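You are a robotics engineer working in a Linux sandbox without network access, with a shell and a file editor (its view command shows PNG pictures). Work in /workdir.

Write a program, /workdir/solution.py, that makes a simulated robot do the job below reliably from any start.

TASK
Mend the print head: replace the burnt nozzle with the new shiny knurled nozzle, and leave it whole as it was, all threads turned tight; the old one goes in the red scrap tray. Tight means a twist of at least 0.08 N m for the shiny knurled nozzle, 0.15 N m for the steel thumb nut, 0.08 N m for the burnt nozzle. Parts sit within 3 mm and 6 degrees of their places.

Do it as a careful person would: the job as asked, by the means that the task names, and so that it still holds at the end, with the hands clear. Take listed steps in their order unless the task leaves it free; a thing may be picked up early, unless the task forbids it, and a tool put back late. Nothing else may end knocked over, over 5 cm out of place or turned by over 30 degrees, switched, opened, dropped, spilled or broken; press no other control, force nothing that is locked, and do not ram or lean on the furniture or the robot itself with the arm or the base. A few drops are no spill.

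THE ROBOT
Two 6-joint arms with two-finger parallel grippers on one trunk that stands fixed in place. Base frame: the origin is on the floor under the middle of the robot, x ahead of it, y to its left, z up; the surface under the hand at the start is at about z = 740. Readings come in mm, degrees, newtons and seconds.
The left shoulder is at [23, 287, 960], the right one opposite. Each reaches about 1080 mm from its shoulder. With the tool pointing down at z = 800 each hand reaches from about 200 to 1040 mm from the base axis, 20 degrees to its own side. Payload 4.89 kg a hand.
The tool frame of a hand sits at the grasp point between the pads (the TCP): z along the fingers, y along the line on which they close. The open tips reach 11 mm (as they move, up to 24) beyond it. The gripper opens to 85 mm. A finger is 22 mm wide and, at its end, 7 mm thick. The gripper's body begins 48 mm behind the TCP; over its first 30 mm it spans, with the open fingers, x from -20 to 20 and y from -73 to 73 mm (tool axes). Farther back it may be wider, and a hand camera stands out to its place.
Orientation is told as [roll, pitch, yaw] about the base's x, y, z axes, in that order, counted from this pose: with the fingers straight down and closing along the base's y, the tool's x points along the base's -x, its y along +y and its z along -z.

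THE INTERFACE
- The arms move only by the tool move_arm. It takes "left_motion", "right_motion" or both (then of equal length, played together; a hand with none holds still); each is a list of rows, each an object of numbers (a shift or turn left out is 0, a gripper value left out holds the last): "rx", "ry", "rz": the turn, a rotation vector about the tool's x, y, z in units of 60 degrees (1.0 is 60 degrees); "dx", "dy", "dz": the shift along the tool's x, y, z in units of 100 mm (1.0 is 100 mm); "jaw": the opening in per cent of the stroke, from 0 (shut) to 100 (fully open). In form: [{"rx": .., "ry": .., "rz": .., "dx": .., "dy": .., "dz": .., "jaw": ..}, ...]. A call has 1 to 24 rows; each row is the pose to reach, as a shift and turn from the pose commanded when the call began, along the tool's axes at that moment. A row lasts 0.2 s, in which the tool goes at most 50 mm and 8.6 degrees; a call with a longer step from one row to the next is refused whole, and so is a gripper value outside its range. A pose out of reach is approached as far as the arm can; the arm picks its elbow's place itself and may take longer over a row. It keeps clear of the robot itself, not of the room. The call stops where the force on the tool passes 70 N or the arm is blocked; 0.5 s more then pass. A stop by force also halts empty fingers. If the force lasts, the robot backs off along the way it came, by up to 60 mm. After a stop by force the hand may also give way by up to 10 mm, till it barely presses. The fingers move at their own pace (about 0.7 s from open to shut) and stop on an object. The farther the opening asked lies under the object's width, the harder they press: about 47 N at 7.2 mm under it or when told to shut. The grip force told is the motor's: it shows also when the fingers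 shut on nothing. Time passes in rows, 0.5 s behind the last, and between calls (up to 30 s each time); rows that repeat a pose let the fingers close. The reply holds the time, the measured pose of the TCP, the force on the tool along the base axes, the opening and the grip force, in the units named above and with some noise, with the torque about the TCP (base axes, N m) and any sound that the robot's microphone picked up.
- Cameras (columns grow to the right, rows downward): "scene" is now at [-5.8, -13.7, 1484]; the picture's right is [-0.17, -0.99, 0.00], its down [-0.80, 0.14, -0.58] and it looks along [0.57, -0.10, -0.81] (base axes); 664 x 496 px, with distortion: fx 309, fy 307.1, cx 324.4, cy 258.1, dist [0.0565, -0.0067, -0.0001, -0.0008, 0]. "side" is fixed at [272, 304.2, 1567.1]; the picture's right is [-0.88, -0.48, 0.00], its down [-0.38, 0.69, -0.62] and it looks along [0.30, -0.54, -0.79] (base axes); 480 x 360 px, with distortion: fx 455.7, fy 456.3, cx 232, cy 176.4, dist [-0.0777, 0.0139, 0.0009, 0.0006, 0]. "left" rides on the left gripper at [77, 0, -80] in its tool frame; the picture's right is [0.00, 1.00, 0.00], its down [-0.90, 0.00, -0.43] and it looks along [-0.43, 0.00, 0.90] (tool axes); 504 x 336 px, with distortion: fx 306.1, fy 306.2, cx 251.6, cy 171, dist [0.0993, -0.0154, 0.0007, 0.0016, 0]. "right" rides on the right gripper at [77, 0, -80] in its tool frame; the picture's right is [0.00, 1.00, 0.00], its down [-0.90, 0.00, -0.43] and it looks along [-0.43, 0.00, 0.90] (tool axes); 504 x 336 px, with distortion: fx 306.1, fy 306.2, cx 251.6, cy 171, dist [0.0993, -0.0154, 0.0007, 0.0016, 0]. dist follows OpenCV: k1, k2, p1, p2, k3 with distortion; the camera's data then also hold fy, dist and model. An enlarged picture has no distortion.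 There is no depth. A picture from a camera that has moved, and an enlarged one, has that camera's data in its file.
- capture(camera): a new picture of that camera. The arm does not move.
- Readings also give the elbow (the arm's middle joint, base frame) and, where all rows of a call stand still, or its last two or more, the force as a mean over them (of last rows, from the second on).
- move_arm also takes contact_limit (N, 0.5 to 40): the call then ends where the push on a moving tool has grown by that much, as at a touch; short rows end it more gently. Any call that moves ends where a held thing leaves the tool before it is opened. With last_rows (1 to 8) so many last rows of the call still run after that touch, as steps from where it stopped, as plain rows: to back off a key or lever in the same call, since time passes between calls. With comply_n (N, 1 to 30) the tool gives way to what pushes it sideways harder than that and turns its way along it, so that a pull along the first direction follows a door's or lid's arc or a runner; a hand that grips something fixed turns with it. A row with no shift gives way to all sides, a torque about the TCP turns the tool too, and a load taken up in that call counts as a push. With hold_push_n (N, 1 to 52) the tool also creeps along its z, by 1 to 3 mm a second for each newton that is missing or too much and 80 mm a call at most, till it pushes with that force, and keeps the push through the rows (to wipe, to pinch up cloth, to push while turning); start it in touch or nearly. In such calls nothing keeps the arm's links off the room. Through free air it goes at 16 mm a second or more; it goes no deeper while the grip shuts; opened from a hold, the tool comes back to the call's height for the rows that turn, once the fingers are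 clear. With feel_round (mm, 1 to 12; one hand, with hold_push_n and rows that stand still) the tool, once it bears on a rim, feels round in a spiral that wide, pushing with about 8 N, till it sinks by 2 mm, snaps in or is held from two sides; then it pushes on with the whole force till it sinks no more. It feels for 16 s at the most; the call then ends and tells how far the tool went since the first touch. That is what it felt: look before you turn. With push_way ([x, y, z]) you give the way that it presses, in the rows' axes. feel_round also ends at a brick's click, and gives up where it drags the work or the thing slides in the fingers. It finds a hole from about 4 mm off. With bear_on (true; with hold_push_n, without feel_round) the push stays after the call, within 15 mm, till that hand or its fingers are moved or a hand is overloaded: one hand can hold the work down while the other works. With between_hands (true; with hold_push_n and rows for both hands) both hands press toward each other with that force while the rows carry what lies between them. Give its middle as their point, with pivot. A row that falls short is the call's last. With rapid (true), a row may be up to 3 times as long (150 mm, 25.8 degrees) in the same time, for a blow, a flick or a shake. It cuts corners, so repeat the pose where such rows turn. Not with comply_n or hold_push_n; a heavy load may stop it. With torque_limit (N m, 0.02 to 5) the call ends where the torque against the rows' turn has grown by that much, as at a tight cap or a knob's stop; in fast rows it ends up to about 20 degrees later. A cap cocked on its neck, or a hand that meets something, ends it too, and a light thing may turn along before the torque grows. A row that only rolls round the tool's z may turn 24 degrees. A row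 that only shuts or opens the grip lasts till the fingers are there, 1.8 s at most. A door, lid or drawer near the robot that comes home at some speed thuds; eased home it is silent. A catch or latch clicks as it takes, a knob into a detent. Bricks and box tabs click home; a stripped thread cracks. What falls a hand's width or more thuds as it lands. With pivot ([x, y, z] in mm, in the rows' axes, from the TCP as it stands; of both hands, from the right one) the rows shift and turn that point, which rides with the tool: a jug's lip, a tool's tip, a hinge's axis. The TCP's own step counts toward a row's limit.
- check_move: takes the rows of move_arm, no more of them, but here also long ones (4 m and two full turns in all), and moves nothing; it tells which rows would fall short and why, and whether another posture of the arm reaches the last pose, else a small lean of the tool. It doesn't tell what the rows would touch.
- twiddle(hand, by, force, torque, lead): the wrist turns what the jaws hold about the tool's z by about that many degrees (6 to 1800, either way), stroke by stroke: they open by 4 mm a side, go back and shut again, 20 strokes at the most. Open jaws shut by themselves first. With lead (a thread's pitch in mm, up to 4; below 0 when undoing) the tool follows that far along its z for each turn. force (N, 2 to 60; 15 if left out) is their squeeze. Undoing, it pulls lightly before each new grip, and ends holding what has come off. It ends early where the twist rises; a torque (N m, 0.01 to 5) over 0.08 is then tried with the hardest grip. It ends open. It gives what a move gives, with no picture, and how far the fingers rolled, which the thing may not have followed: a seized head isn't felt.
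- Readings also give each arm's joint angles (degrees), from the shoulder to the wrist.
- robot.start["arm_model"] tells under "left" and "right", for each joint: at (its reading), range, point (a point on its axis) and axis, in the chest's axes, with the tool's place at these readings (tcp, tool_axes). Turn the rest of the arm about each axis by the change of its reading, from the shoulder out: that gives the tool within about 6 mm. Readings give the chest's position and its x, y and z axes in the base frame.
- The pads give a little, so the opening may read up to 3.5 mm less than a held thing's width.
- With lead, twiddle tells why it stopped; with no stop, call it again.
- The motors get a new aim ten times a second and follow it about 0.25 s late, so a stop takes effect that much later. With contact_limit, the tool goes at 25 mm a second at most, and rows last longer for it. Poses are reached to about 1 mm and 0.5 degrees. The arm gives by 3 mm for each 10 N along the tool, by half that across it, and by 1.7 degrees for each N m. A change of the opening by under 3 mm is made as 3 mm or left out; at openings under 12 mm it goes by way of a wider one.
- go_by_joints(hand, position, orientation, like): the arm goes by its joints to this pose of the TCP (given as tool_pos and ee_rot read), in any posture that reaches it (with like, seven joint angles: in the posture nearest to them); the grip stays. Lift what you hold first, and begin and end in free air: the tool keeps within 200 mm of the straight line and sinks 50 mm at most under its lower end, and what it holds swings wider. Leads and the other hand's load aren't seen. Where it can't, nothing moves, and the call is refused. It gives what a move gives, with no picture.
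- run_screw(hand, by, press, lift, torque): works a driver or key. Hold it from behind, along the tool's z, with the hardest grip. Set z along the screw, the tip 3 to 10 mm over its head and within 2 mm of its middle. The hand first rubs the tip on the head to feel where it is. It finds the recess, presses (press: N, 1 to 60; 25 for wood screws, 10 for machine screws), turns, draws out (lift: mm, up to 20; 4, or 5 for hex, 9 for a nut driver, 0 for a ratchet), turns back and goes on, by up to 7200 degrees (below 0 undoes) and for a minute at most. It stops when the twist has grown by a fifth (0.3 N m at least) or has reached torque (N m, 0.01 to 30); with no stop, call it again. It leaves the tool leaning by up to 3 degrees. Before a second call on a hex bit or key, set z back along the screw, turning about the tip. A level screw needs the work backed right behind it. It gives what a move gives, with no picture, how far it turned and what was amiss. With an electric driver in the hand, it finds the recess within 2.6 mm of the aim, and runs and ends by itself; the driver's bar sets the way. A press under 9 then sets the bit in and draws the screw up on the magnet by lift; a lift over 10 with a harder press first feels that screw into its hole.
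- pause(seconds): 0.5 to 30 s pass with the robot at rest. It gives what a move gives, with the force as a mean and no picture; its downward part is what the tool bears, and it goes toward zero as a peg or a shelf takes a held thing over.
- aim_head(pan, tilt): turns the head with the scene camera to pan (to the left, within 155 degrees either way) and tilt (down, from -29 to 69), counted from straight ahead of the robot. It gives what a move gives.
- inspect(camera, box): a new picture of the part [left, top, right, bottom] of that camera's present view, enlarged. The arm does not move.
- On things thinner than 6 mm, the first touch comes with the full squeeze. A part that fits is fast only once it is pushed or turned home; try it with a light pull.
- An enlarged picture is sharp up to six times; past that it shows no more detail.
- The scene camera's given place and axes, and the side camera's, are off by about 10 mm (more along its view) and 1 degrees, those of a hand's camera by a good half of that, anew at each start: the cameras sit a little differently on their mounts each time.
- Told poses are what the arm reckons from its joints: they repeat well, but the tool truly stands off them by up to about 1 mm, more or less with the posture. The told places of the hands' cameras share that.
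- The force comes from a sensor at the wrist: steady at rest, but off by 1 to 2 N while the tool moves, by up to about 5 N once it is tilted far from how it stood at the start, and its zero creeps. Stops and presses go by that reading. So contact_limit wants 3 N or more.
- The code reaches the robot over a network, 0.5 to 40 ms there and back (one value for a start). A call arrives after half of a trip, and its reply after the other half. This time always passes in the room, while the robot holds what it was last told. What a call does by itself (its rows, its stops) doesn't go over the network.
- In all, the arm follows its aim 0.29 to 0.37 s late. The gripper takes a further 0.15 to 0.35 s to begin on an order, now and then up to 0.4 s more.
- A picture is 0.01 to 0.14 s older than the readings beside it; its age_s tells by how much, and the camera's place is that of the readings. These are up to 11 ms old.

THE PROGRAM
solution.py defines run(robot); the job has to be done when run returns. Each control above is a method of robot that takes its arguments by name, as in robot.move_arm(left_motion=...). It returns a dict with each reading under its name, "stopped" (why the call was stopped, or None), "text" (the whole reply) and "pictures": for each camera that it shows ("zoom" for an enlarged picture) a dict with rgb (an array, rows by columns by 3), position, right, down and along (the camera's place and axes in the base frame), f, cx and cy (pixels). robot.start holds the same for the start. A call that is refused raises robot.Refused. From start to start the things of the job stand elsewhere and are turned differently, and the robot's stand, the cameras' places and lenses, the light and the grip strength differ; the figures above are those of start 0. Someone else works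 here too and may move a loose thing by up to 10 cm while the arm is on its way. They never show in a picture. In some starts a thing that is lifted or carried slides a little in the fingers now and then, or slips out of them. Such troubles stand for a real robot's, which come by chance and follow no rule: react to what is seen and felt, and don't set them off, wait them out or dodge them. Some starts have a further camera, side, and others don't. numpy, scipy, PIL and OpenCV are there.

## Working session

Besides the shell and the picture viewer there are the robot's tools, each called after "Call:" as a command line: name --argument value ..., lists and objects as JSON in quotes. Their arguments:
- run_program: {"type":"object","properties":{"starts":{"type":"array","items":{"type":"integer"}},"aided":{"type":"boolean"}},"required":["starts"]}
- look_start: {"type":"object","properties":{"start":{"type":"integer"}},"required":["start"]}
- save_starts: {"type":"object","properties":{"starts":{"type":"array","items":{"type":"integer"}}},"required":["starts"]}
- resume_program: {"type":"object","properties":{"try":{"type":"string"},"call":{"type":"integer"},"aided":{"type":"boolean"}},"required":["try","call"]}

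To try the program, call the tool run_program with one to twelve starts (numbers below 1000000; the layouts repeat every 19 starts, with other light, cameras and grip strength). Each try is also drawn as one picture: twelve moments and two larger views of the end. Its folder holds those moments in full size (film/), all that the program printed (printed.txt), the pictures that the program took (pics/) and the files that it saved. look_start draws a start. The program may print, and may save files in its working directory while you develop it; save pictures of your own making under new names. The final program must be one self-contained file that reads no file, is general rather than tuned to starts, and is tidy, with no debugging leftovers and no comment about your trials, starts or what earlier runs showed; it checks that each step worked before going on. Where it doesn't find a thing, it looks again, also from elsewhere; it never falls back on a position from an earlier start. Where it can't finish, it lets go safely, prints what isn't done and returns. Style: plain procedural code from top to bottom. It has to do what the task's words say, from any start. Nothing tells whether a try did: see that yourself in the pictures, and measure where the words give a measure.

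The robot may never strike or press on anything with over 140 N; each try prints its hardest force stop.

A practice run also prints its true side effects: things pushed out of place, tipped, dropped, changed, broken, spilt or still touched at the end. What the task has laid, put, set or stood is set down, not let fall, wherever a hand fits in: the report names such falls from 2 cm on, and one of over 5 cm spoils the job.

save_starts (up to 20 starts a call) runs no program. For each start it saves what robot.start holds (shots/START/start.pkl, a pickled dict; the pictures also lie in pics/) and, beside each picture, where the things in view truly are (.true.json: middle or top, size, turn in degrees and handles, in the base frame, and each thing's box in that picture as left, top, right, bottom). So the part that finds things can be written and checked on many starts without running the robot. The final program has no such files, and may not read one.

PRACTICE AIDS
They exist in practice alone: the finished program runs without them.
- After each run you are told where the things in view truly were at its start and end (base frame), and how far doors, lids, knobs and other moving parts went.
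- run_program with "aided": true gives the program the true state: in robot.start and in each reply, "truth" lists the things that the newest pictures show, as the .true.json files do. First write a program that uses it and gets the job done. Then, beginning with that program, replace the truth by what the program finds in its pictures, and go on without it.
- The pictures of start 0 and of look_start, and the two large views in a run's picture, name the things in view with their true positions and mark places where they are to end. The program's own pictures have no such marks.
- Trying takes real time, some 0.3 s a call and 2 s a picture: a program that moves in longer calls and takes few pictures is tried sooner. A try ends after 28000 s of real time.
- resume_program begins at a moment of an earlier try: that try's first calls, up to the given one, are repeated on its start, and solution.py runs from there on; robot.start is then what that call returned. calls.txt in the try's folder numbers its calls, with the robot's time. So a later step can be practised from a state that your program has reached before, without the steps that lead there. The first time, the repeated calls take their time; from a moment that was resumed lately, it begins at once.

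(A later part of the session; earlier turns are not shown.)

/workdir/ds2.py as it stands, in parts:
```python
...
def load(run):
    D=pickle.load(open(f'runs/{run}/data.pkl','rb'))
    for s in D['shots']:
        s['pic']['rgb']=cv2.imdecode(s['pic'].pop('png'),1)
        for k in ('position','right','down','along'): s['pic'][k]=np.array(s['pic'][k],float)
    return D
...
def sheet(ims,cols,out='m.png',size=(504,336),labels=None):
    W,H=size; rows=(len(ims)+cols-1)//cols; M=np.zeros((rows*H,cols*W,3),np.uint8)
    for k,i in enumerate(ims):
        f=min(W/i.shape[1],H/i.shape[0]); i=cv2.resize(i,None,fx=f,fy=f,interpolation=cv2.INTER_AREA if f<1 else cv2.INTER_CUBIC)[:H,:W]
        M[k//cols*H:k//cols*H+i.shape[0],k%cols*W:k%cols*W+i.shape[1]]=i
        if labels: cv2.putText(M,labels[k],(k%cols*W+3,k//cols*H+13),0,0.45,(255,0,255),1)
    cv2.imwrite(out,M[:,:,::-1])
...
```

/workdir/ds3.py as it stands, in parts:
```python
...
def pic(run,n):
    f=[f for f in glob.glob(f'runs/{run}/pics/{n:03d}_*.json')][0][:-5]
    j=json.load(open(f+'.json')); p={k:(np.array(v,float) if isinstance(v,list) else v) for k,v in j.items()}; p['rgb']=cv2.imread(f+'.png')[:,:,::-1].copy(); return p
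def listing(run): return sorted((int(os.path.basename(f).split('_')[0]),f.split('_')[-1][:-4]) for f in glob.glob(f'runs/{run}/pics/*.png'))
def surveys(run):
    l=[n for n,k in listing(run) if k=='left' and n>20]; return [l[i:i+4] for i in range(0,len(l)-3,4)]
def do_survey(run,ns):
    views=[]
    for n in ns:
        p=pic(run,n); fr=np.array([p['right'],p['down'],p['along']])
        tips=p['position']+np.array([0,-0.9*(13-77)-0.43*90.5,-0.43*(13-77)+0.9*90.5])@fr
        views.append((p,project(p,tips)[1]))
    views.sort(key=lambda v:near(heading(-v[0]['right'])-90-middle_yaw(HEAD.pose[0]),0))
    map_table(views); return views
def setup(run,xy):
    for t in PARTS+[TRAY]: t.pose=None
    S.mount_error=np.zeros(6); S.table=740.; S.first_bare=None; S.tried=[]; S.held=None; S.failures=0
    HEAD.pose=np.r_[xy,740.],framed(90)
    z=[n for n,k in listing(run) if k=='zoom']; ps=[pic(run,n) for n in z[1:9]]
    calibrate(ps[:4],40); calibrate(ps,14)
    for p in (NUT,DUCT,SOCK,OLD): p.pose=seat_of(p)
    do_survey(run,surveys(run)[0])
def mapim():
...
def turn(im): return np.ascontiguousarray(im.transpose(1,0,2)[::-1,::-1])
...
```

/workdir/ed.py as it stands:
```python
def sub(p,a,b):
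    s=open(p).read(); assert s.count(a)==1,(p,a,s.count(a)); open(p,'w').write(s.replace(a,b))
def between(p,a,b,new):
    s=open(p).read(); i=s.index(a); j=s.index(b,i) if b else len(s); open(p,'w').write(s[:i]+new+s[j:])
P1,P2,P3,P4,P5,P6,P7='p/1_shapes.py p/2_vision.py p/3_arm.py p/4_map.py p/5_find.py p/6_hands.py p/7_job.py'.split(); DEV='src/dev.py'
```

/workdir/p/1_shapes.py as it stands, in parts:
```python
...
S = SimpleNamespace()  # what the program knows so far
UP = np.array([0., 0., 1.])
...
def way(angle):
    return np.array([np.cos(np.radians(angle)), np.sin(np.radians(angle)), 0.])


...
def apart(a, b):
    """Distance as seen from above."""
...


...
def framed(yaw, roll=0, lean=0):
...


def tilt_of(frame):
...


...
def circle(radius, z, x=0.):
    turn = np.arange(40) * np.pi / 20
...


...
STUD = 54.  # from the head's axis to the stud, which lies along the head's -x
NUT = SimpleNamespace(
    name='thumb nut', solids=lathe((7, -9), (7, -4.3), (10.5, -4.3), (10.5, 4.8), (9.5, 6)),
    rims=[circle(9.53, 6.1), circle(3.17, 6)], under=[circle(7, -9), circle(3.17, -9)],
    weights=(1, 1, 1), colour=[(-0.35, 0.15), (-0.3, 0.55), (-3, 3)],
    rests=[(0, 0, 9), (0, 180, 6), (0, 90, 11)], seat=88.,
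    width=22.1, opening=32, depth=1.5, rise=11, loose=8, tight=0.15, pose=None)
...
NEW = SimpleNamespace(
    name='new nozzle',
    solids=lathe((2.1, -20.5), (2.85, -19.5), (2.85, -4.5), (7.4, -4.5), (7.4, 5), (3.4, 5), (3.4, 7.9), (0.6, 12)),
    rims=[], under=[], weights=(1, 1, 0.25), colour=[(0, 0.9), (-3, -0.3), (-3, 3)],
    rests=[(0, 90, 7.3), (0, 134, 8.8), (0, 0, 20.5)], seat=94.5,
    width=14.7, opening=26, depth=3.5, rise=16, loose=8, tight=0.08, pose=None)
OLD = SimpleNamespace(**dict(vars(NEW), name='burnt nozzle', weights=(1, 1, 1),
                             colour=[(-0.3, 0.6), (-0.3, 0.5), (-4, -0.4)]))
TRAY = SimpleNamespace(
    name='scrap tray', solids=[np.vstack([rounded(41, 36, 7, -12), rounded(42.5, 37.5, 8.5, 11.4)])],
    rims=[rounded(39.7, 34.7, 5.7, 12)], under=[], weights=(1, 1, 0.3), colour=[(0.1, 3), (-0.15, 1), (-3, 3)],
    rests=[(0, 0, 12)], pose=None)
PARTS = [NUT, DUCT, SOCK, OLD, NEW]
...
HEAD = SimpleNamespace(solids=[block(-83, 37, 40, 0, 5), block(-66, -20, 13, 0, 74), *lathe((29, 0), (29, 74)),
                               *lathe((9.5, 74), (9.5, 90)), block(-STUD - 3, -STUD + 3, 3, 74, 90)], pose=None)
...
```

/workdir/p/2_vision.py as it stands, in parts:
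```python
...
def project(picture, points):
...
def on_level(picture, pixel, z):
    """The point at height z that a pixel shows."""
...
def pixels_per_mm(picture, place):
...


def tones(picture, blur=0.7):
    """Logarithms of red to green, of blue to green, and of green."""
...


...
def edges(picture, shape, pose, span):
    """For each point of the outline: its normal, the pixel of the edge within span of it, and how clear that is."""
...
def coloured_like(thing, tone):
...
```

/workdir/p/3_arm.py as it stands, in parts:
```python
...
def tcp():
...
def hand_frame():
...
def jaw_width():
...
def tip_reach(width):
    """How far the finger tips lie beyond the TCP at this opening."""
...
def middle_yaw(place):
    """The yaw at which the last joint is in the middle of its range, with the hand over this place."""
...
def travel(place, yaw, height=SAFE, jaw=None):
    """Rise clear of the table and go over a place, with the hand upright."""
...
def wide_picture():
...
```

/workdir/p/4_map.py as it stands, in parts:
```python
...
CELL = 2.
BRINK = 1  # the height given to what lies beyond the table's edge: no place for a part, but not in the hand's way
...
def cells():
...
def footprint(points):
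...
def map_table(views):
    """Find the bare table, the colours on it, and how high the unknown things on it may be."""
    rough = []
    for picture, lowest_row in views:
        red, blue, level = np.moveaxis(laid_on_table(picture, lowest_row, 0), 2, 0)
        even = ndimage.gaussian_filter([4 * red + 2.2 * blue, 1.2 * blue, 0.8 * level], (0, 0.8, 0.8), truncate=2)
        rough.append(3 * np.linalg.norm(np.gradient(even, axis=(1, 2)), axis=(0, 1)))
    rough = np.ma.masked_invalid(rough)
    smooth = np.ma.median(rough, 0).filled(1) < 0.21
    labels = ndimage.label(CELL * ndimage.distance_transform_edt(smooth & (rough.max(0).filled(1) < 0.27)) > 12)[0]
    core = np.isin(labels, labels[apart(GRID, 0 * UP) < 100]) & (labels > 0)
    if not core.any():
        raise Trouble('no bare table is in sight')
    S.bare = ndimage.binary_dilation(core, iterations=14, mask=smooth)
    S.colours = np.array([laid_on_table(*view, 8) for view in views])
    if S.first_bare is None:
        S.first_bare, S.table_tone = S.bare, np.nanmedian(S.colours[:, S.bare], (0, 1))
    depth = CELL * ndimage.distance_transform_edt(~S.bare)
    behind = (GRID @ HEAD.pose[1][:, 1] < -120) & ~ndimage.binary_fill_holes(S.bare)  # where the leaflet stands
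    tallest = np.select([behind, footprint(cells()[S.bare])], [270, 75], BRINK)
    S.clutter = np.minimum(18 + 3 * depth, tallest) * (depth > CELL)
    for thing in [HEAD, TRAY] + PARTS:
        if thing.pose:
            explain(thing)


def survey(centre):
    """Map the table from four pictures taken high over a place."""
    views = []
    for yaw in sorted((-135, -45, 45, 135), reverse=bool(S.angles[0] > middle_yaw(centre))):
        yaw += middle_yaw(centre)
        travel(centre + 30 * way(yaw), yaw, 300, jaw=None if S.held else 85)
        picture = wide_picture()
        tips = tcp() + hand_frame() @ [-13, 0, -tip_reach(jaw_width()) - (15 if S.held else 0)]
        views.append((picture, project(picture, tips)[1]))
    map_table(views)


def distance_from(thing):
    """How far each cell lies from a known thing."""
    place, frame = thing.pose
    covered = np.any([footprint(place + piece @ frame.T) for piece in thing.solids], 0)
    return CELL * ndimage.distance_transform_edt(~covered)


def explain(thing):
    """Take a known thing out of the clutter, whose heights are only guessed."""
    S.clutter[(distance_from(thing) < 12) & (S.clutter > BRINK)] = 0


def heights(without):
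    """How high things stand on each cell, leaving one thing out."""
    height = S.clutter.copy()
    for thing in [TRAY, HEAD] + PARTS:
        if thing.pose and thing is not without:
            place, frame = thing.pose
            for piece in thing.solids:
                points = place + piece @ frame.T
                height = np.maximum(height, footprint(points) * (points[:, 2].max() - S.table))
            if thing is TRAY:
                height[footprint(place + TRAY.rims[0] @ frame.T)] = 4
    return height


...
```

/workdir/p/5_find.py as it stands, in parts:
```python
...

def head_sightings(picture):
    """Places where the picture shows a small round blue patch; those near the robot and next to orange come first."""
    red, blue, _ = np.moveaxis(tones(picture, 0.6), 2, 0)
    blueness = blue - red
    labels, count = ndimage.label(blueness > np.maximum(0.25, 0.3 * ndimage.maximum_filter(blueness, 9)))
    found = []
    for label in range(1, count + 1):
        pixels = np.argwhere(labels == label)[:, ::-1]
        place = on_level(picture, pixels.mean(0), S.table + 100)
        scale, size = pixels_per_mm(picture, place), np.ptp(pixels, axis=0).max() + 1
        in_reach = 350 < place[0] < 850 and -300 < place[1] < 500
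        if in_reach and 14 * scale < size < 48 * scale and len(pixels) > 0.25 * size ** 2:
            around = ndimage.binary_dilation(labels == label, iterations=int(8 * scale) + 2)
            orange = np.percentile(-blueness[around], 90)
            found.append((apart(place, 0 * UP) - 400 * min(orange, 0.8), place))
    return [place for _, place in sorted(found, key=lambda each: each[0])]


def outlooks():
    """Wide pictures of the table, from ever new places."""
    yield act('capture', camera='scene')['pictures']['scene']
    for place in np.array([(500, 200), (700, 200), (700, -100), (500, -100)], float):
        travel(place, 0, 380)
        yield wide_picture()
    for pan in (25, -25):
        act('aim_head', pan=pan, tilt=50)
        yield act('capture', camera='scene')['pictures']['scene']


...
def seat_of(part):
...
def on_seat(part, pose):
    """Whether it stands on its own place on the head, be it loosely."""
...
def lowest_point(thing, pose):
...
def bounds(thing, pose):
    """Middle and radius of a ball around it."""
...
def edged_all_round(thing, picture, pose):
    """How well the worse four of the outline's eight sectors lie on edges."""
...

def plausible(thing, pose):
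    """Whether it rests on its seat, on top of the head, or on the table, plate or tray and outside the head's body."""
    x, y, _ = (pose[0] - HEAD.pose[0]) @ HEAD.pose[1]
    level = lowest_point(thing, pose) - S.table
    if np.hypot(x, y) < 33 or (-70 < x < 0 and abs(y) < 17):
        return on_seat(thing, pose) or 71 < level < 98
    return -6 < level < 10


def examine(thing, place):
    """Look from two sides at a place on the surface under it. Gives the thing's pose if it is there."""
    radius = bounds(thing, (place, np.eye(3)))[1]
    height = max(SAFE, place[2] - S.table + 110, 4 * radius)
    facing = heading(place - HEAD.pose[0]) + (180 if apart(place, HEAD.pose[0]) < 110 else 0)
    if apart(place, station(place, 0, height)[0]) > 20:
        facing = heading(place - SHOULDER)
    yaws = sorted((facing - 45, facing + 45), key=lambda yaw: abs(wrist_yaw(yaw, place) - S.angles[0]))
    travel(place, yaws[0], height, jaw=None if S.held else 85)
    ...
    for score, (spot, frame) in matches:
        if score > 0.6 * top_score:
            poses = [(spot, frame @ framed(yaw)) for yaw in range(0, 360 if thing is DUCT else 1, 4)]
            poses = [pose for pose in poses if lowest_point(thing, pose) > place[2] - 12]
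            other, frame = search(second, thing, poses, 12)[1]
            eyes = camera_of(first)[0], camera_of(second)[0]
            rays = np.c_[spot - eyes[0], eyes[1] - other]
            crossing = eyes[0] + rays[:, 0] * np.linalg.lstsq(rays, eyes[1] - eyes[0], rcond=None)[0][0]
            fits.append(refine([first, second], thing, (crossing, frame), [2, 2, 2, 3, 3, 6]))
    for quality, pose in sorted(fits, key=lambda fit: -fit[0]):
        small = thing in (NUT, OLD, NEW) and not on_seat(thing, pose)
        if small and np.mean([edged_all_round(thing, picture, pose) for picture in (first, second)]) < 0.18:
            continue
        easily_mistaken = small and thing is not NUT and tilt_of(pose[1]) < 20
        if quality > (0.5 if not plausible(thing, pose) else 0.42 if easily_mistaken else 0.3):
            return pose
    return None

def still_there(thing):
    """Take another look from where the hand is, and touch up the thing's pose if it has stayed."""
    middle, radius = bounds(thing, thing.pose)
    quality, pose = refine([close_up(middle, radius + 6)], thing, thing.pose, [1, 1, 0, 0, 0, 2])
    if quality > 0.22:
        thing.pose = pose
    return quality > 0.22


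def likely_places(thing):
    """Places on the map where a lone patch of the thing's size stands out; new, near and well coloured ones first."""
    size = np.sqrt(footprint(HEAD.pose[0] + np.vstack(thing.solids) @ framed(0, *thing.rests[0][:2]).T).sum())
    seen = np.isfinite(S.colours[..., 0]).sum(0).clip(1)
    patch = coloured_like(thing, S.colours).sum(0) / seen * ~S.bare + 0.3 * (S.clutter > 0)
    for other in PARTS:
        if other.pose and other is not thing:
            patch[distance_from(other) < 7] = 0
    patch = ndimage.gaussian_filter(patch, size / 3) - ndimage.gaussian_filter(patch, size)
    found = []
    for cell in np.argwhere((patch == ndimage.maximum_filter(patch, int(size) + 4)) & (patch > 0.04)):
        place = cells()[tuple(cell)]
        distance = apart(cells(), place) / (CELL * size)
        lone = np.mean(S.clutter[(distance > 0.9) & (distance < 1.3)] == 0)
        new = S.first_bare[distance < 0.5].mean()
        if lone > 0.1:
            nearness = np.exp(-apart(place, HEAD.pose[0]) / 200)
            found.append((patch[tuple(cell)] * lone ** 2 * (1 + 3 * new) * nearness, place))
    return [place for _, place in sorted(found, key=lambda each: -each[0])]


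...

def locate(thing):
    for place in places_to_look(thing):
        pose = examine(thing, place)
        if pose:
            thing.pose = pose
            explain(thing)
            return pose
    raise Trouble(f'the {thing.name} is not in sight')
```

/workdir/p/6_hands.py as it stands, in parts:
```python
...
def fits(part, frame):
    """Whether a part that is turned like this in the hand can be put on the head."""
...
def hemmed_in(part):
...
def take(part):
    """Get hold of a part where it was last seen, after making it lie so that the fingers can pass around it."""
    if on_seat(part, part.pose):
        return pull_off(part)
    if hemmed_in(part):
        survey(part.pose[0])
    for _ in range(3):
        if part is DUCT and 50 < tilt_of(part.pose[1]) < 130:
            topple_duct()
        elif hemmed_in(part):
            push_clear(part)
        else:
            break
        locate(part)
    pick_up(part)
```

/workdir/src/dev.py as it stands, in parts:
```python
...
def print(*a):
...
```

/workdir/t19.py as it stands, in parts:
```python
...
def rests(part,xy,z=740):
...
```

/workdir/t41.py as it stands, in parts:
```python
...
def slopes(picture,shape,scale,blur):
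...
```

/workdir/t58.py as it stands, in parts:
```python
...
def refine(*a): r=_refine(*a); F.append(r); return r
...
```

View /workdir/runs/049_start305/pics/003_scene.png

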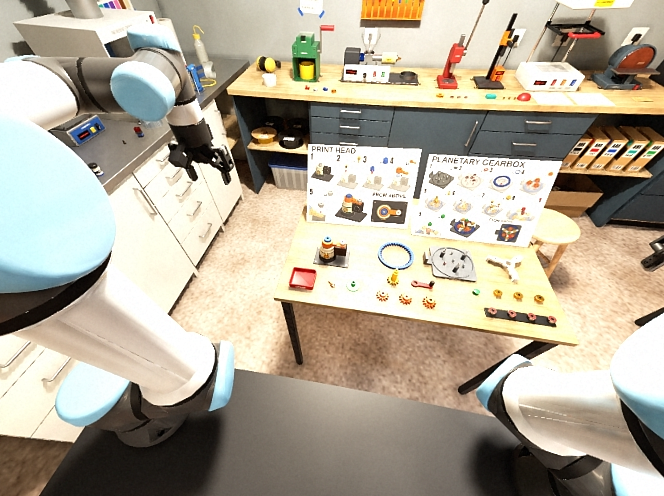

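```bash
cd /workdir && cat > e1.py <<'EOF'
exec(open('ed.py').read())
between(P5,'def head_sightings','def outlooks','''def head_sightings(picture):
    """Places where the picture shows a small round blue patch; those near the robot and next to orange come first."""
    red, blue, _ = np.moveaxis(tones(picture, 0.6), 2, 0)
    blueness, found = blue - red, []
    for faintest in (0.25, 0.12):
        labels, count = ndimage.label(blueness > np.maximum(faintest, 0.3 * ndimage.maximum_filter(blueness, 9)))
        for label in range(1, count + 1):
            pixels = np.argwhere(labels == label)[:, ::-1]
            place = on_level(picture, pixels.mean(0), S.table + 100)
            scale, size = pixels_per_mm(picture, place), np.ptp(pixels, axis=0).max() + 1
            in_reach = 350 < place[0] < 850 and -300 < place[1] < 500
            fresh = all(apart(place, other) > 20 for _, other in found)
            if in_reach and fresh and 14 * scale < size < 48 * scale and len(pixels) > 0.25 * size ** 2:
                around = ndimage.binary_dilation(labels == label, iterations=int(8 * scale) + 2)
                orange = np.percentile(-blueness[around], 90)
                found.append((apart(place, 0 * UP) - 400 * min(orange, 0.8), place))
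    return [place for _, place in sorted(found, key=lambda each: each[0])]


''')
sub(P5,"np.array([(500, 200), (700, 200), (700, -100), (500, -100)], float)","np.array([(500, 200, 0), (700, 200, 0), (700, -100, 0), (500, -100, 0)], float)")
EOF
python3 e1.py
cat > t61.py <<'EOF'
exec(open('ds3.py').read())
for run,xy in (('049_start306',(665,13)),('049_start307',(615,13))):
    setup(run,xy); print(run,surveys(run))
    print(open(f'runs/{run}/printed.txt').read())
EOF
timeout 200 python3 t61.py
```

```text
049_start306 [[52, 54, 57, 59], [394, 396, 398, 400], [452, 454, 456, 458], [480, 482, 484, 486], [553, 555, 557, 559], [674, 676, 678, 680], [736, 738, 740, 742], [762, 765, 767, 769], [789, 791, 793, 795]]
Done: find and measure the head.
Done: find the new nozzle.
Done: take off the thumb nut.
Done: take off the cooling duct.
Done: take off the silicone sock.
Done: put the burnt nozzle in the scrap tray.
Done: screw in the new nozzle.
Done: press on the silicone sock.
Done: put on the cooling duct.
Could not screw on the thumb nut: stopped in row 2 (left hand): the held thing left the tool; the commanded pose is now the measured one.
Could not screw on the thumb nut: the fingers did not pass around the thumb nut.
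Could not screw on the thumb nut: stopped in row 2 (left hand): the held thing left the tool; the commanded pose is now the measured one.
Could not screw on the thumb nut: the jaws shut to 14 mm, not on the thumb nut.
Could not screw on the thumb nut: the jaws shut to 14 mm, not on the thumb nut.
Could not screw on the thumb nut: the thumb nut is no longer where it was.
Could not screw on the thumb nut: the fingers did not pass around the thumb nut.
Could not screw on the thumb nut: the thumb nut is not in sight.
Not done: screw on the thumb nut; see that the burnt nozzle lies in the scrap tray.

049_start307 [[52, 55, 57, 60], [347, 349, 351, 353], [420, 423, 425, 427], [477, 479, 481, 483], [506, 508, 510, 512], [533, 535, 537, 539], [564, 566, 568, 570], [621, 623, 625, 627], [650, 652, 654, 656], [674, 676, 678, 680], [707, 709, 711, 713], [764, 766, 768, 770], [793, 795, 797, 799], [817, 819, 821, 823], [848, 850, 852, 854], [904, 906, 908, 910], [932, 934, 936, 938], [957, 959, 961, 963], [987, 989, 991, 993], [1047, 1049, 1051, 1053], [1076, 1078, 1080, 1082], [1101, 1103, 1105, 1107], [1132, 1134, 1136, 1138], [1158, 1160, 1162, 1164]]
Done: find and measure the head.
Done: find the new nozzle.
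Done: take off the thumb nut.
Done: take off the cooling duct.
Done: take off the silicone sock.
Done: put the burnt nozzle in the scrap tray.
Done: screw in the new nozzle.
Done: press on the silicone sock.
Done: put on the cooling duct.
Could not screw on the thumb nut: stopped in row 5 (left hand): the held thing left the tool; the commanded pose is now the measured one.
Could not screw on the thumb nut: a pose was out of reach.
While letting go: stopped in row 5 (left hand): the held thing left the tool; the commanded pose is now the measured one.
Could not screw on the thumb nut: the thumb nut is not in sight.
Could not screw on the thumb nut: the thumb nut is not in sight.
Could not screw on the thumb nut: the thumb nut is not in sight.
Could not screw on the thumb nut: the thumb nut is not in sight.
Could not screw on the thumb nut: the thumb nut is not in sight.
Done: screw on the thumb nut.
Done: see that the burnt nozzle lies in the scrap tray.
```

```bash
cd /workdir && cat > t62.py <<'EOF'
exec(open('ds3.py').read())
ims=[];lab=[]
def cam(run,ns): return np.mean([pic(run,n)['position'] for n in ns],0)
for run,xy in (('049_start306',(665,13)),('049_start307',(615,13))):
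    setup(run,xy); first=S.colours.copy(); c0=cam(run,surveys(run)[0])
    for p in PARTS: p.pose=seat_of(p)
    NUT.pose=OLD.pose=None
    k=0
    for ns in surveys(run)[1:]:
        if apart(cam(run,ns),c0)<5 and k<3:
            k+=1
            do_survey(run,ns)
            d=np.linalg.norm((S.colours-first)*[2,2,1],axis=-1)
            ch=np.nan_to_num(np.nanmedian(d,0))
            ims+=[turn(mapim()),turn(cv2.applyColorMap((ch*250).clip(0,255).astype(np.uint8),cv2.COLORMAP_JET)[:,:,::-1])]; lab+=[f'{run} {ns[0]}','']
sheet(ims,4,size=(400,400),labels=lab)
EOF
timeout 300 python3 t62.py
```

```text
(no output)
```

View /workdir/m.png

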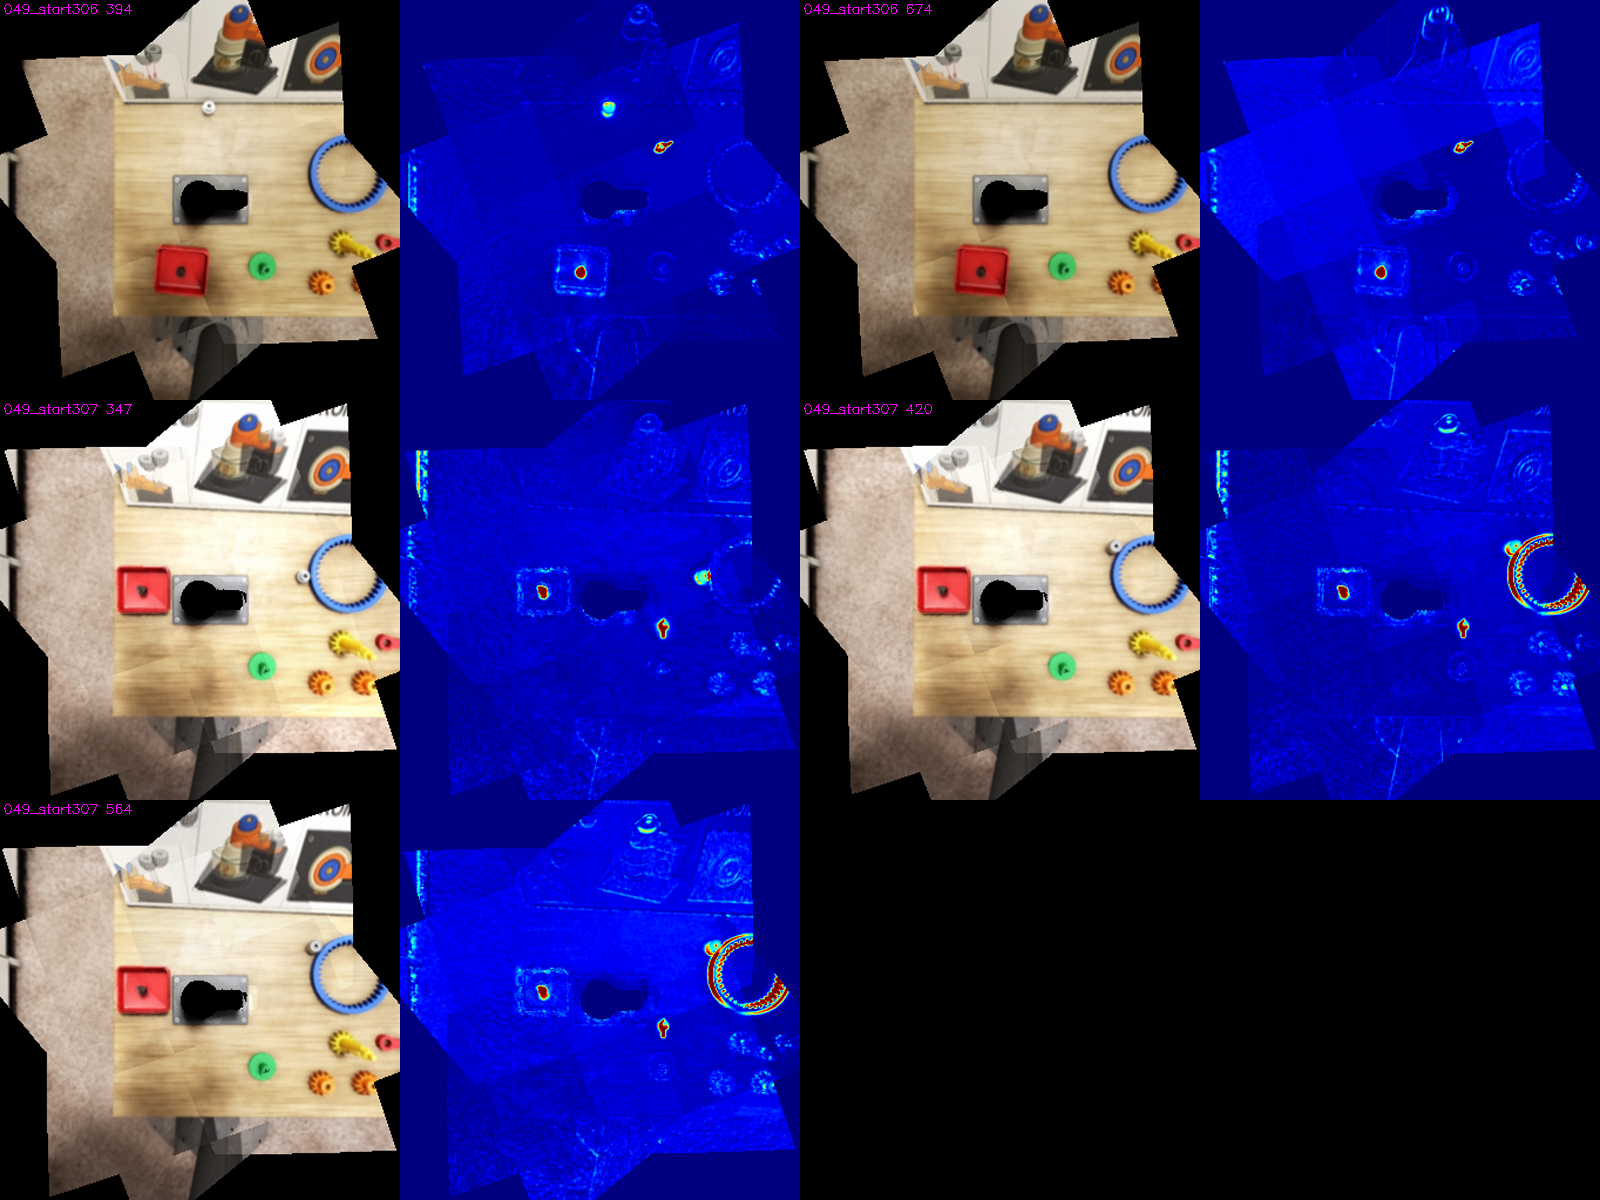

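```bash
cd /workdir && cat > e2.py <<'EOF'
exec(open('ed.py').read())
between(P5,'def likely_places','def locate(thing)','''def size_of(thing):
    """Its width on the map, in cells."""
    return np.sqrt(footprint(HEAD.pose[0] + np.vstack(thing.solids) @ framed(0, *thing.rests[0][:2]).T).sum())


def patches(thing, share):
    """Strength and place of each patch of the thing's size in this map, leaving the other parts out."""
    size = size_of(thing)
    for other in PARTS:
        if other.pose and other is not thing:
            share = share * (distance_from(other) >= 7)
    patch = ndimage.gaussian_filter(share, size / 3) - ndimage.gaussian_filter(share, size)
    peaks = (patch == ndimage.maximum_filter(patch, int(size) + 4)) & (patch > 0.04)
    return list(zip(patch[peaks], cells()[peaks]))


def strongest_first(found):
    return [place for _, place in sorted(found, key=lambda each: -each[0])]


def likely_places(thing):
    """Places on the map where a lone patch of the thing's size stands out; new, near and well coloured ones first."""
    seen = np.isfinite(S.colours[..., 0]).sum(0).clip(1)
    share = coloured_like(thing, S.colours).sum(0) / seen * ~S.bare + 0.3 * (S.clutter > 0)
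    found = []
    for strength, place in patches(thing, share):
        distance = apart(cells(), place) / (CELL * size_of(thing))
        lone = np.mean(S.clutter[(distance > 0.9) & (distance < 1.3)] == 0)
        new = S.first_bare[distance < 0.5].mean()
        if lone > 0.1:
            nearness = np.exp(-apart(place, HEAD.pose[0]) / 200)
            found.append((strength * lone ** 2 * (1 + 3 * new) * nearness, place))
    return strongest_first(found)


def changed_places(thing):
    """Places that have taken on the thing's colour between the first survey around the head and a new one."""
    change = np.linalg.norm((S.colours - S.first_colours) * [2, 2, 1], axis=-1)
    changed = (change > 0.2) & coloured_like(thing, S.colours)
    share = changed.sum(0) / np.isfinite(change).sum(0).clip(2) * ~S.bare
    return strongest_first(patches(thing, share))


def places_to_look(thing):
    """Where it was last, where the table has changed, on the head, and what surveys of an ever wider part suggest."""
    if thing.pose:
        yield np.r_[bounds(thing, thing.pose)[0][:2], lowest_point(thing, thing.pose)]
    else:
        yield from likely_places(thing)[:3]
    survey(HEAD.pose[0])
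    yield from changed_places(thing)[:2]
    yield from likely_places(thing)[:3]
    if thing.pose and thing is not TRAY:
        yield from (HEAD.pose[0] + HEAD.pose[1] @ [x, 0, 80] for x in (0, -30, -STUD))
        yield from (HEAD.pose[0] + HEAD.pose[1] @ [x, y, 5] for x in (-60, 10) for y in (-35, 35))
        if TRAY.pose:
            yield TRAY.pose[0] - 8 * UP
    for shift in ((0, -150), (-100, 70), (100, 70)):
        survey(HEAD.pose[0] + np.r_[shift, 0])
        yield from likely_places(thing)[:4]


''')
sub(P4,"S.first_bare, S.table_tone = S.bare, np.nanmedian(S.colours[:, S.bare], (0, 1))","S.first_bare, S.first_colours = S.bare, S.colours\n        S.table_tone = np.nanmedian(S.colours[:, S.bare], (0, 1))")
between(P4,'def survey','def distance_from','''def survey(centre):
    """Map the table from four pictures taken high over a place."""
    views = {}
    for turn in sorted((-135, -45, 45, 135), reverse=bool(S.angles[0] > middle_yaw(centre))):
        yaw = middle_yaw(centre) + turn
        travel(centre + 30 * way(yaw), yaw, 300, jaw=None if S.held else 85)
        picture = wide_picture()
        tips = tcp() + hand_frame() @ [-13, 0, -tip_reach(jaw_width()) - (15 if S.held else 0)]
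        views[turn] = picture, project(picture, tips)[1]
    map_table([views[turn] for turn in sorted(views)])


''')
EOF
python3 e2.py
cat > t63.py <<'EOF'
exec(open('ds3.py').read())
def cam(run,ns): return np.mean([pic(run,n)['position'] for n in ns],0)
def show(t):
    change = np.linalg.norm((S.colours - S.first_colours) * [2, 2, 1], axis=-1)
    changed = (change > 0.2) & coloured_like(t, S.colours)
    share = changed.sum(0) / np.isfinite(change).sum(0).clip(2) * ~S.bare
    return ' '.join('%.2f@(%.0f,%.0f)'%(s,*(p-HEAD.pose[0])[:2]) for s,p in sorted(patches(t,share),key=lambda e:-e[0])[:4])
for run,xy in (('049_start306',(665,13)),('049_start307',(615,13))):
    setup(run,xy); c0=cam(run,surveys(run)[0])
    for p in PARTS: p.pose=seat_of(p)
    NUT.pose=OLD.pose=None
    for ns in surveys(run)[1:]:
        if apart(cam(run,ns),c0)<5:
            do_survey(run,ns); print(run,ns[0],show(NUT))
# dev runs
for run in sorted(glob.glob('runs/04[0-8]_start*/data.pkl')):
    D=pickle.load(open(run,'rb')); M=D['maps']
    if len(M)<2: continue
    HEAD.pose=M[0]['head']; S.table=HEAD.pose[0][2]; S.table_tone=M[0]['tone']; S.first_colours=M[0]['colours'].astype(np.float32)
    for m in M[1:]:
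        c=m['colours'].astype(np.float32)
        if c.shape!=S.first_colours.shape: continue
        for cc in (c,c[::-1]):
            if np.nanmedian(np.abs(cc-S.first_colours)[...,2])<0.03 and np.mean(np.isnan(cc)!=np.isnan(S.first_colours))<0.03:
                S.colours=cc; S.bare=np.unpackbits(m['bare'])[:341*341].reshape(341,341)>0
                sh=[s for s in D['shots'] if s['call']>m['call']]
                if not sh or ':' not in sh[0]['tag']: continue
                name=sh[0]['tag'].split(':')[-1]; t=[t for t in PARTS+[TRAY] if t.name==name]
                if not t: continue
                for p in PARTS: p.pose=None
                for s in D['shots']:
                    if s['call']<m['call'] and 'examine' in s['tag'] and s['fits']:
                        n,q,p=max(s['fits'],key=lambda f:f[1])
                        for x in PARTS:
                            if x.name==n and q>0.33: x.pose=p
                nxt=[max(s['fits'],key=lambda f:f[1]) for s in sh if 'examine' in s['tag'] and s['fits']]
                nxt=[(f[2][0]-HEAD.pose[0]).round() for f in nxt if f[0]==name and f[1]>0.33][:1]
                print(run[5:-9],m['call'],name,show(t[0]),'found',nxt)
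                break
EOF
timeout 500 python3 t63.py
```

```text
049_start306 394 0.63@(156,-14) 0.18@(-8,320) 0.14@(-22,-40) 0.13@(-122,32)
049_start306 674 0.23@(-26,-32) 0.14@(-122,32) 0.13@(-14,316) 0.10@(-36,18)
049_start307 347 0.61@(38,-174) 0.22@(244,304) 0.18@(18,98) 0.17@(182,302)
049_start307 420 0.58@(88,-194) 0.19@(216,304) 0.19@(182,302) 0.19@(108,-238)
049_start307 564 0.58@(88,-192) 0.18@(106,-234) 0.17@(38,-204) 0.17@(102,318)
049_start307 707 0.58@(88,-194) 0.22@(198,300) 0.20@(238,302) 0.20@(-8,-210)
049_start307 848 0.58@(90,-194) 0.20@(244,306) 0.19@(106,-234) 0.18@(-8,-210)
049_start307 987 0.58@(90,-194) 0.22@(-22,-48) 0.20@(98,322) 0.19@(106,-234)
049_start307 1132 0.58@(88,-192) 0.23@(112,322) 0.19@(-6,-208) 0.18@(-2,318)
044_start125 385 new nozzle 0.23@(78,-66) 0.13@(-126,-276) 0.13@(-150,-200) 0.12@(-88,-266) found [array([ 80., -68.,   8.])]
044_start202 181 new nozzle 0.43@(-70,104) 0.14@(-88,-234) 0.14@(-98,-280) 0.11@(-136,-200) found [array([-69., 105.,   8.])]
047_start134 356 cooling duct 0.24@(112,-16) 0.11@(-140,-202) 0.09@(-142,-280) 0.08@(-74,-236) found [array([112., -17.,  13.])]
```

```bash
cd /workdir && timeout 500 python3 t58.py
```

```text
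XX 306.345 true 180 -> 13 | t13 q0.31 r0.17 e0.21 z-3; t173 q0.26 r0.00 e0.15 z11; t97 q0.20 r0.31 e0.10 z7; t43 q0.25 r0.14 e0.11 z1
   306.363 true 180 -> 178 | t9 q0.30 r0.15 e0.24 z-3; t178 q0.34 r0.00 e0.26 z-1; t97 q0.25 r0.31 e0.09 z-8; t42 q0.25 r0.40 e0.14 z-5
XX 306.476 true 180 -> 9 | t9 q0.35 r0.14 e0.27 z-1; t178 q0.34 r0.00 e0.27 z-0; t93 q0.25 r0.00 e0.09 z-8; t48 q0.24 r0.26 e0.13 z8
XX 306.528 true 180 -> 11 | t11 q0.38 r0.19 e0.29 z76; t177 q0.38 r0.00 e0.26 z78; t98 q0.36 r0.50 e0.13 z63; t48 q0.37 r0.61 e0.09 z69
   306.549 true 180 -> 178 | t10 q0.38 r0.18 e0.27 z76; t178 q0.39 r0.00 e0.23 z78; t92 q0.26 r0.34 e0.12 z66; t53 q0.35 r0.53 e0.21 z75
XX 306.568 true 180 -> 7 | t7 q0.32 r0.32 e0.22 z76; t178 q0.41 r0.00 e0.15 z72; t93 q0.29 r0.00 e0.10 z71; t50 q0.33 r0.47 e0.11 z72
   306.578 true 180 -> 178 | t5 q0.32 r0.31 e0.23 z77; t178 q0.40 r0.00 e0.26 z79; t97 q0.27 r0.00 e0.11 z64; t52 q0.34 r0.52 e0.08 z70
   306.588 true 180 -> 178 | t9 q0.34 r0.21 e0.27 z76; t178 q0.42 r0.00 e0.27 z78; t90 q0.27 r0.00 e0.11 z62; t46 q0.33 r0.58 e0.10 z72
   306.622 true 50 -> 51 | t9 q0.34 r0.41 e0.23 z1; t172 q0.25 r0.00 e0.13 z-5; t88 q0.27 r0.00 e0.13 z-9; t51 q0.48 r0.00 e0.41 z1
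   306.636 true 50 -> 51 | t4 q0.34 r0.42 e0.25 z2; t174 q0.29 r0.00 e0.15 z-7; t90 q0.29 r0.00 e0.15 z-11; t51 q0.49 r0.01 e0.36 z1
XX 306.670 true 90 -> 176 | t15 q0.41 r0.42 e0.24 z66; t176 q0.43 r0.00 e0.23 z72; t45 q0.42 r0.36 e0.15 z69
   306.402 true None -> None | t89 q0.34 r0.54 e0.11 z11
   306.406 true None -> None | t93 q0.35 r1.00 e0.03 z-5; t41 q0.22 r0.23 e0.04 z-7
   306.426 true None -> None | 
   307.371 true 180 -> 179 | t9 q0.33 r0.14 e0.25 z-2; t179 q0.38 r0.00 e0.26 z1; t91 q0.27 r0.00 e0.07 z-6; t47 q0.26 r0.36 e0.15 z-1
   307.1154 true 0 -> 4 | t4 q0.57 r0.00 e0.47 z0; t171 q0.27 r0.00 e0.12 z-5; t44 q0.39 r0.15 e0.20 z7
   307.1174 true 0 -> 4 | t4 q0.59 r0.00 e0.48 z0; t175 q0.39 r0.00 e0.30 z3; t94 q0.29 r0.00 e0.16 z-9; t45 q0.38 r0.13 e0.20 z7
   307.1197 true 0 -> 4 | t4 q0.56 r0.00 e0.47 z0; t176 q0.31 r0.00 e0.16 z-5; t44 q0.39 r0.14 e0.19 z6
   307.1226 true 0 -> 4 | t4 q0.51 r0.00 e0.42 z-0; t169 q0.30 r0.00 e0.11 z-7; t93 q0.25 r0.85 e0.07 z-10; t45 q0.36 r0.14 e0.20 z6
   307.1267 true 0 -> 2 | t2 q0.50 r0.00 e0.39 z79; t176 q0.40 r0.00 e0.15 z70; t84 q0.34 r0.38 e0.14 z58; t36 q0.40 r0.53 e0.21 z65
   307.343 true None -> None | t19 q0.43 r0.30 e0.26 z65
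   307.361 true None -> None | t90 q0.33 r0.50 e0.06 z-23
   307.367 true None -> None | t90 q0.33 r0.86 e0.12 z-7; t49 q0.27 r0.34 e0.11 z-8
   024.24.65 true 0 -> 4 | t4 q0.57 r0.00 e0.47 z-0; t176 q0.32 r0.00 e0.16 z-5; t90 q0.16 r0.22 e0.05 z15; t50 q0.32 r0.46 e0.14 z-9
   024.24.303 true 0 -> 4 | t4 q0.56 r0.00 e0.44 z-0; t176 q0.30 r0.00 e0.17 z-5; t98 q0.20 r0.00 e0.12 z-22; t50 q0.33 r0.45 e0.13 z-9
   024.24.326 true 0 -> 5 | t5 q0.57 r0.00 e0.44 z-0; t176 q0.37 r0.00 e0.28 z4; t84 q0.28 r0.00 e0.14 z-6; t44 q0.39 r0.17 e0.18 z7
   024.24.343 true None -> None | t13 q0.22 r0.73 e0.05 z-27; t178 q0.19 r0.00 e0.08 z-22; t91 q0.13 r0.00 e0.08 z-11; t50 q0.20 r0.57 e0.05 z-0
   024.24.355 true 180 -> 179 | t11 q0.32 r0.13 e0.25 z-3; t179 q0.36 r0.00 e0.25 z0; t84 q0.15 r0.10 e0.06 z17; t48 q0.25 r0.58 e0.13 z-9
   024.24.383 true 0 -> 2 | t2 q0.57 r0.00 e0.50 z0; t179 q0.29 r0.00 e0.07 z-1; t92 q0.21 r0.35 e0.11 z-9; t45 q0.33 r0.15 e0.19 z6
   024.24.419 true 0 -> 3 | t3 q0.55 r0.00 e0.42 z79; t179 q0.37 r0.00 e0.12 z74; t85 q0.27 r0.20 e0.10 z72; t51 q0.38 r0.10 e0.23 z76
   024.27.66 true 0 -> 3 | t3 q0.53 r0.00 e0.41 z-1; t177 q0.39 r0.00 e0.30 z1; t90 q0.28 r0.00 e0.15 z-2; t43 q0.33 r0.33 e0.26 z-3
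   024.27.262 true 0 -> 3 | t3 q0.52 r0.00 e0.38 z-1; t177 q0.38 r0.00 e0.28 z1; t91 q0.28 r0.00 e0.17 z-3; t46 q0.37 r0.36 e0.24 z-3
XX 024.27.290 true None -> 178 | t13 q0.29 r0.14 e0.21 z-3; t178 q0.37 r0.00 e0.30 z-0; t88 q0.21 r0.29 e0.08 z-6; t43 q0.26 r0.28 e0.19 z-5
   024.27.320 true 90 -> 90 | t8 q0.25 r0.72 e0.15 z-4; t177 q0.24 r0.00 e0.14 z-1; t90 q0.49 r0.50 e0.35 z0; t47 q0.28 r0.68 e0.19 z-1
   024.27.348 true 0 -> 2 | t2 q0.42 r0.00 e0.32 z-1; t177 q0.36 r0.00 e0.27 z1; t84 q0.23 r0.12 e0.14 z-7; t40 q0.30 r0.39 e0.13 z-5
   025.35.63 true None -> None | t95 q0.26 r0.50 e0.01 z4; t49 q0.12 r0.16 e0.02 z-6
   025.35.76 true 180 -> 178 | t11 q0.31 r0.14 e0.26 z-2; t178 q0.34 r0.00 e0.30 z1; t89 q0.21 r0.00 e0.11 z-1; t44 q0.26 r0.33 e0.20 z-5
91 97
```

```bash
cd /workdir && cat > e3.py <<'EOF'
exec(open('ed.py').read())
sub(P1,"rests=[(0, 0, 9), (0, 180, 6), (0, 90, 11)], seat=88.,","rests=[(0, 0, 9), (0, 180, 6), (0, 90, 11), (0, 50, 11.1)], seat=88.,")
sub(P5,'''def plausible(thing, pose):''','''def mottled(picture, pose):
    """How much of the nut's top face, which is plain, shows edges."""
    face = np.vstack([circle(radius, 6) for radius in (4.7, 5.6, 6.5, 7.4, 8.3)])
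    steepness = np.linalg.norm(slopes(picture, NUT, pixels_per_mm(picture, pose[0]), 0.3), axis=2)
    return np.mean(ndimage.map_coordinates(steepness, project(picture, pose[0] + face @ pose[1].T).T[::-1]) > 0.15)


def plausible(thing, pose):''')
sub(P5,'''def examine(thing, place):''','''def credit(thing, pictures, quality, pose):
    """The quality of a fit less what speaks against it, or zero if it is not to be believed."""
    small = thing in (NUT, OLD, NEW) and not on_seat(thing, pose)
    edged = np.mean([edged_all_round(thing, picture, pose) for picture in pictures])
    if small and edged < (0.14 if thing is NUT else 0.18):
        return 0
    if thing is NUT and tilt_of(pose[1]) < 70:
        quality -= np.mean([mottled(picture, pose) for picture in pictures])
    easily_mistaken = small and thing is not NUT and tilt_of(pose[1]) < 20
    return quality if quality > (0.5 if not plausible(thing, pose) else 0.42 if easily_mistaken else 0.3) else 0


def examine(thing, place):''')
between(P5,"            fits.append(refine([first, second]","def still_there",'''            quality, pose = refine([first, second], thing, (crossing, frame), [2, 2, 2, 3, 3, 6])
            fits.append((credit(thing, [first, second], quality, pose), pose))
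    quality, pose = max(fits, key=lambda fit: fit[0])
    return pose if quality else None


''')
between(P4,'def explain','def heights','''def explain(thing):
    """Take a known thing, and the slivers that it leaves, out of the clutter, whose heights are only guessed."""
    distance, standing = distance_from(thing), S.clutter > BRINK
    others = ndimage.binary_opening(standing & (distance >= 12), iterations=2)
    S.clutter[standing & ~others & (distance < 25)] = 0


''')
sub(P6,'''    if hemmed_in(part):
        survey(part.pose[0])
''','''    if S.tried or hemmed_in(part):
        if TRAY.pose and apart(TRAY.pose[0], part.pose[0]) < 120:
            locate(TRAY)
        survey(part.pose[0])
''')
EOF
python3 e3.py; sed -i 's/^if len(NUT.rests)==3.*//' t58.py; (timeout 500 python3 t58.py | grep -v '^   0' ); timeout 200 python3 t56.py
```

```text
XX 306.345 true 180 -> None | t13 q0.31 r0.17 e0.21 z-3; t173 q0.26 r0.00 e0.15 z11; t97 q0.20 r0.31 e0.10 z7; t43 q0.25 r0.14 e0.11 z1
   306.363 true 180 -> 178 | t9 q0.30 r0.15 e0.24 z-3; t178 q0.34 r0.00 e0.26 z-1; t97 q0.25 r0.31 e0.09 z-8; t42 q0.25 r0.40 e0.14 z-5
   306.476 true 180 -> 178 | t9 q0.35 r0.14 e0.27 z-1; t178 q0.34 r0.00 e0.27 z-0; t93 q0.25 r0.00 e0.09 z-8; t48 q0.24 r0.26 e0.13 z8
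   306.528 true 180 -> 177 | t11 q0.38 r0.19 e0.29 z76; t177 q0.38 r0.00 e0.26 z78; t98 q0.36 r0.50 e0.13 z63; t48 q0.37 r0.61 e0.09 z69
   306.549 true 180 -> 178 | t10 q0.38 r0.18 e0.27 z76; t178 q0.39 r0.00 e0.23 z78; t92 q0.26 r0.34 e0.12 z66; t53 q0.35 r0.53 e0.21 z75
   306.568 true 180 -> 178 | t7 q0.32 r0.32 e0.22 z76; t178 q0.41 r0.00 e0.15 z72; t93 q0.29 r0.00 e0.10 z71; t50 q0.33 r0.47 e0.11 z72
   306.578 true 180 -> 178 | t5 q0.32 r0.31 e0.23 z77; t178 q0.40 r0.00 e0.26 z79; t97 q0.27 r0.00 e0.11 z64; t52 q0.34 r0.52 e0.08 z70
   306.588 true 180 -> 178 | t9 q0.34 r0.21 e0.27 z76; t178 q0.42 r0.00 e0.27 z78; t90 q0.27 r0.00 e0.11 z62; t46 q0.33 r0.58 e0.10 z72
   306.622 true 50 -> 51 | t9 q0.34 r0.41 e0.23 z1; t172 q0.25 r0.00 e0.13 z-5; t88 q0.27 r0.00 e0.13 z-9; t51 q0.48 r0.00 e0.41 z1
   306.636 true 50 -> 51 | t4 q0.34 r0.42 e0.25 z2; t174 q0.29 r0.00 e0.15 z-7; t90 q0.29 r0.00 e0.15 z-11; t51 q0.49 r0.01 e0.36 z1
XX 306.670 true 90 -> 176 | t15 q0.41 r0.42 e0.24 z66; t176 q0.43 r0.00 e0.23 z72; t45 q0.42 r0.36 e0.15 z69
   306.402 true None -> None | t89 q0.34 r0.54 e0.11 z11
   306.406 true None -> None | t93 q0.35 r1.00 e0.03 z-5; t41 q0.22 r0.23 e0.04 z-7
   306.426 true None -> None | 
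   307.371 true 180 -> 179 | t9 q0.33 r0.14 e0.25 z-2; t179 q0.38 r0.00 e0.26 z1; t91 q0.27 r0.00 e0.07 z-6; t47 q0.26 r0.36 e0.15 z-1
   307.1154 true 0 -> 4 | t4 q0.57 r0.00 e0.47 z0; t171 q0.27 r0.00 e0.12 z-5; t44 q0.39 r0.15 e0.20 z7
   307.1174 true 0 -> 4 | t4 q0.59 r0.00 e0.48 z0; t175 q0.39 r0.00 e0.30 z3; t94 q0.29 r0.00 e0.16 z-9; t45 q0.38 r0.13 e0.20 z7
   307.1197 true 0 -> 4 | t4 q0.56 r0.00 e0.47 z0; t176 q0.31 r0.00 e0.16 z-5; t44 q0.39 r0.14 e0.19 z6
   307.1226 true 0 -> 4 | t4 q0.51 r0.00 e0.42 z-0; t169 q0.30 r0.00 e0.11 z-7; t93 q0.25 r0.85 e0.07 z-10; t45 q0.36 r0.14 e0.20 z6
   307.1267 true 0 -> 2 | t2 q0.50 r0.00 e0.39 z79; t176 q0.40 r0.00 e0.15 z70; t84 q0.34 r0.38 e0.14 z58; t36 q0.40 r0.53 e0.21 z65
   307.343 true None -> None | t19 q0.43 r0.30 e0.26 z65
   307.361 true None -> None | t90 q0.33 r0.50 e0.06 z-23
   307.367 true None -> None | t90 q0.33 r0.86 e0.12 z-7; t49 q0.27 r0.34 e0.11 z-8
XX 024.27.290 true None -> 178 | t13 q0.29 r0.14 e0.21 z-3; t178 q0.37 r0.00 e0.30 z-0; t88 q0.21 r0.29 e0.08 z-6; t43 q0.26 r0.28 e0.19 z-5
94 97
[ 0.24  1.45 11.65  0.09  0.39  0.69] [465.32  14.17 740.  ] [[52, 54, 57, 59], [195, 197, 199, 201]]
[-55.54 106.52   9.43] tilt 87.7 az -115 yaw -117.4 [-119.74   66.81   12.38] tilt 1.0 az 1 yaw 90.2
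    -17.6 [ 80.13   0.   -35.  ] -1.0
    -22.4 [-99.87   0.    35.  ] -1.4
    -31.4 [-84.87   0.    20.  ] -2.0
    6.1 [35.13  0.    0.  ] 7.2
    5.2 [-129.87    0.      0.  ] 11.2
    4.7 [50.13  0.    0.  ] 2.2
[-65.93  85.77   7.73] tilt 89.7 az -147 yaw -86.7
    0.2 [32.55  0.   35.  ] 2.9
    -0.0 [-177.45    0.      0.  ] 9.0
    -0.4 [-147.45    0.    -35.  ] 2.9
184 0.43 [345.25  81.23 752.  ] 90
190 0.14 [344.04  79.59 752.  ] 90
193 0.12 [348.08  81.72 752.  ] 92
213 0.14 [346.91  82.54 752.  ] 90
216 0.19 [344.98  79.32 752.  ] 90
222 0.05 [347.47  79.59 752.  ] 90
230 0.24 [360.95  91.57 752.  ] 80
232 0.23 [360.06  88.96 752.  ] 82
248 0.25 [355.8   99.17 752.  ] 68
250 0.19 [357.61 100.84 752.  ] 68
```

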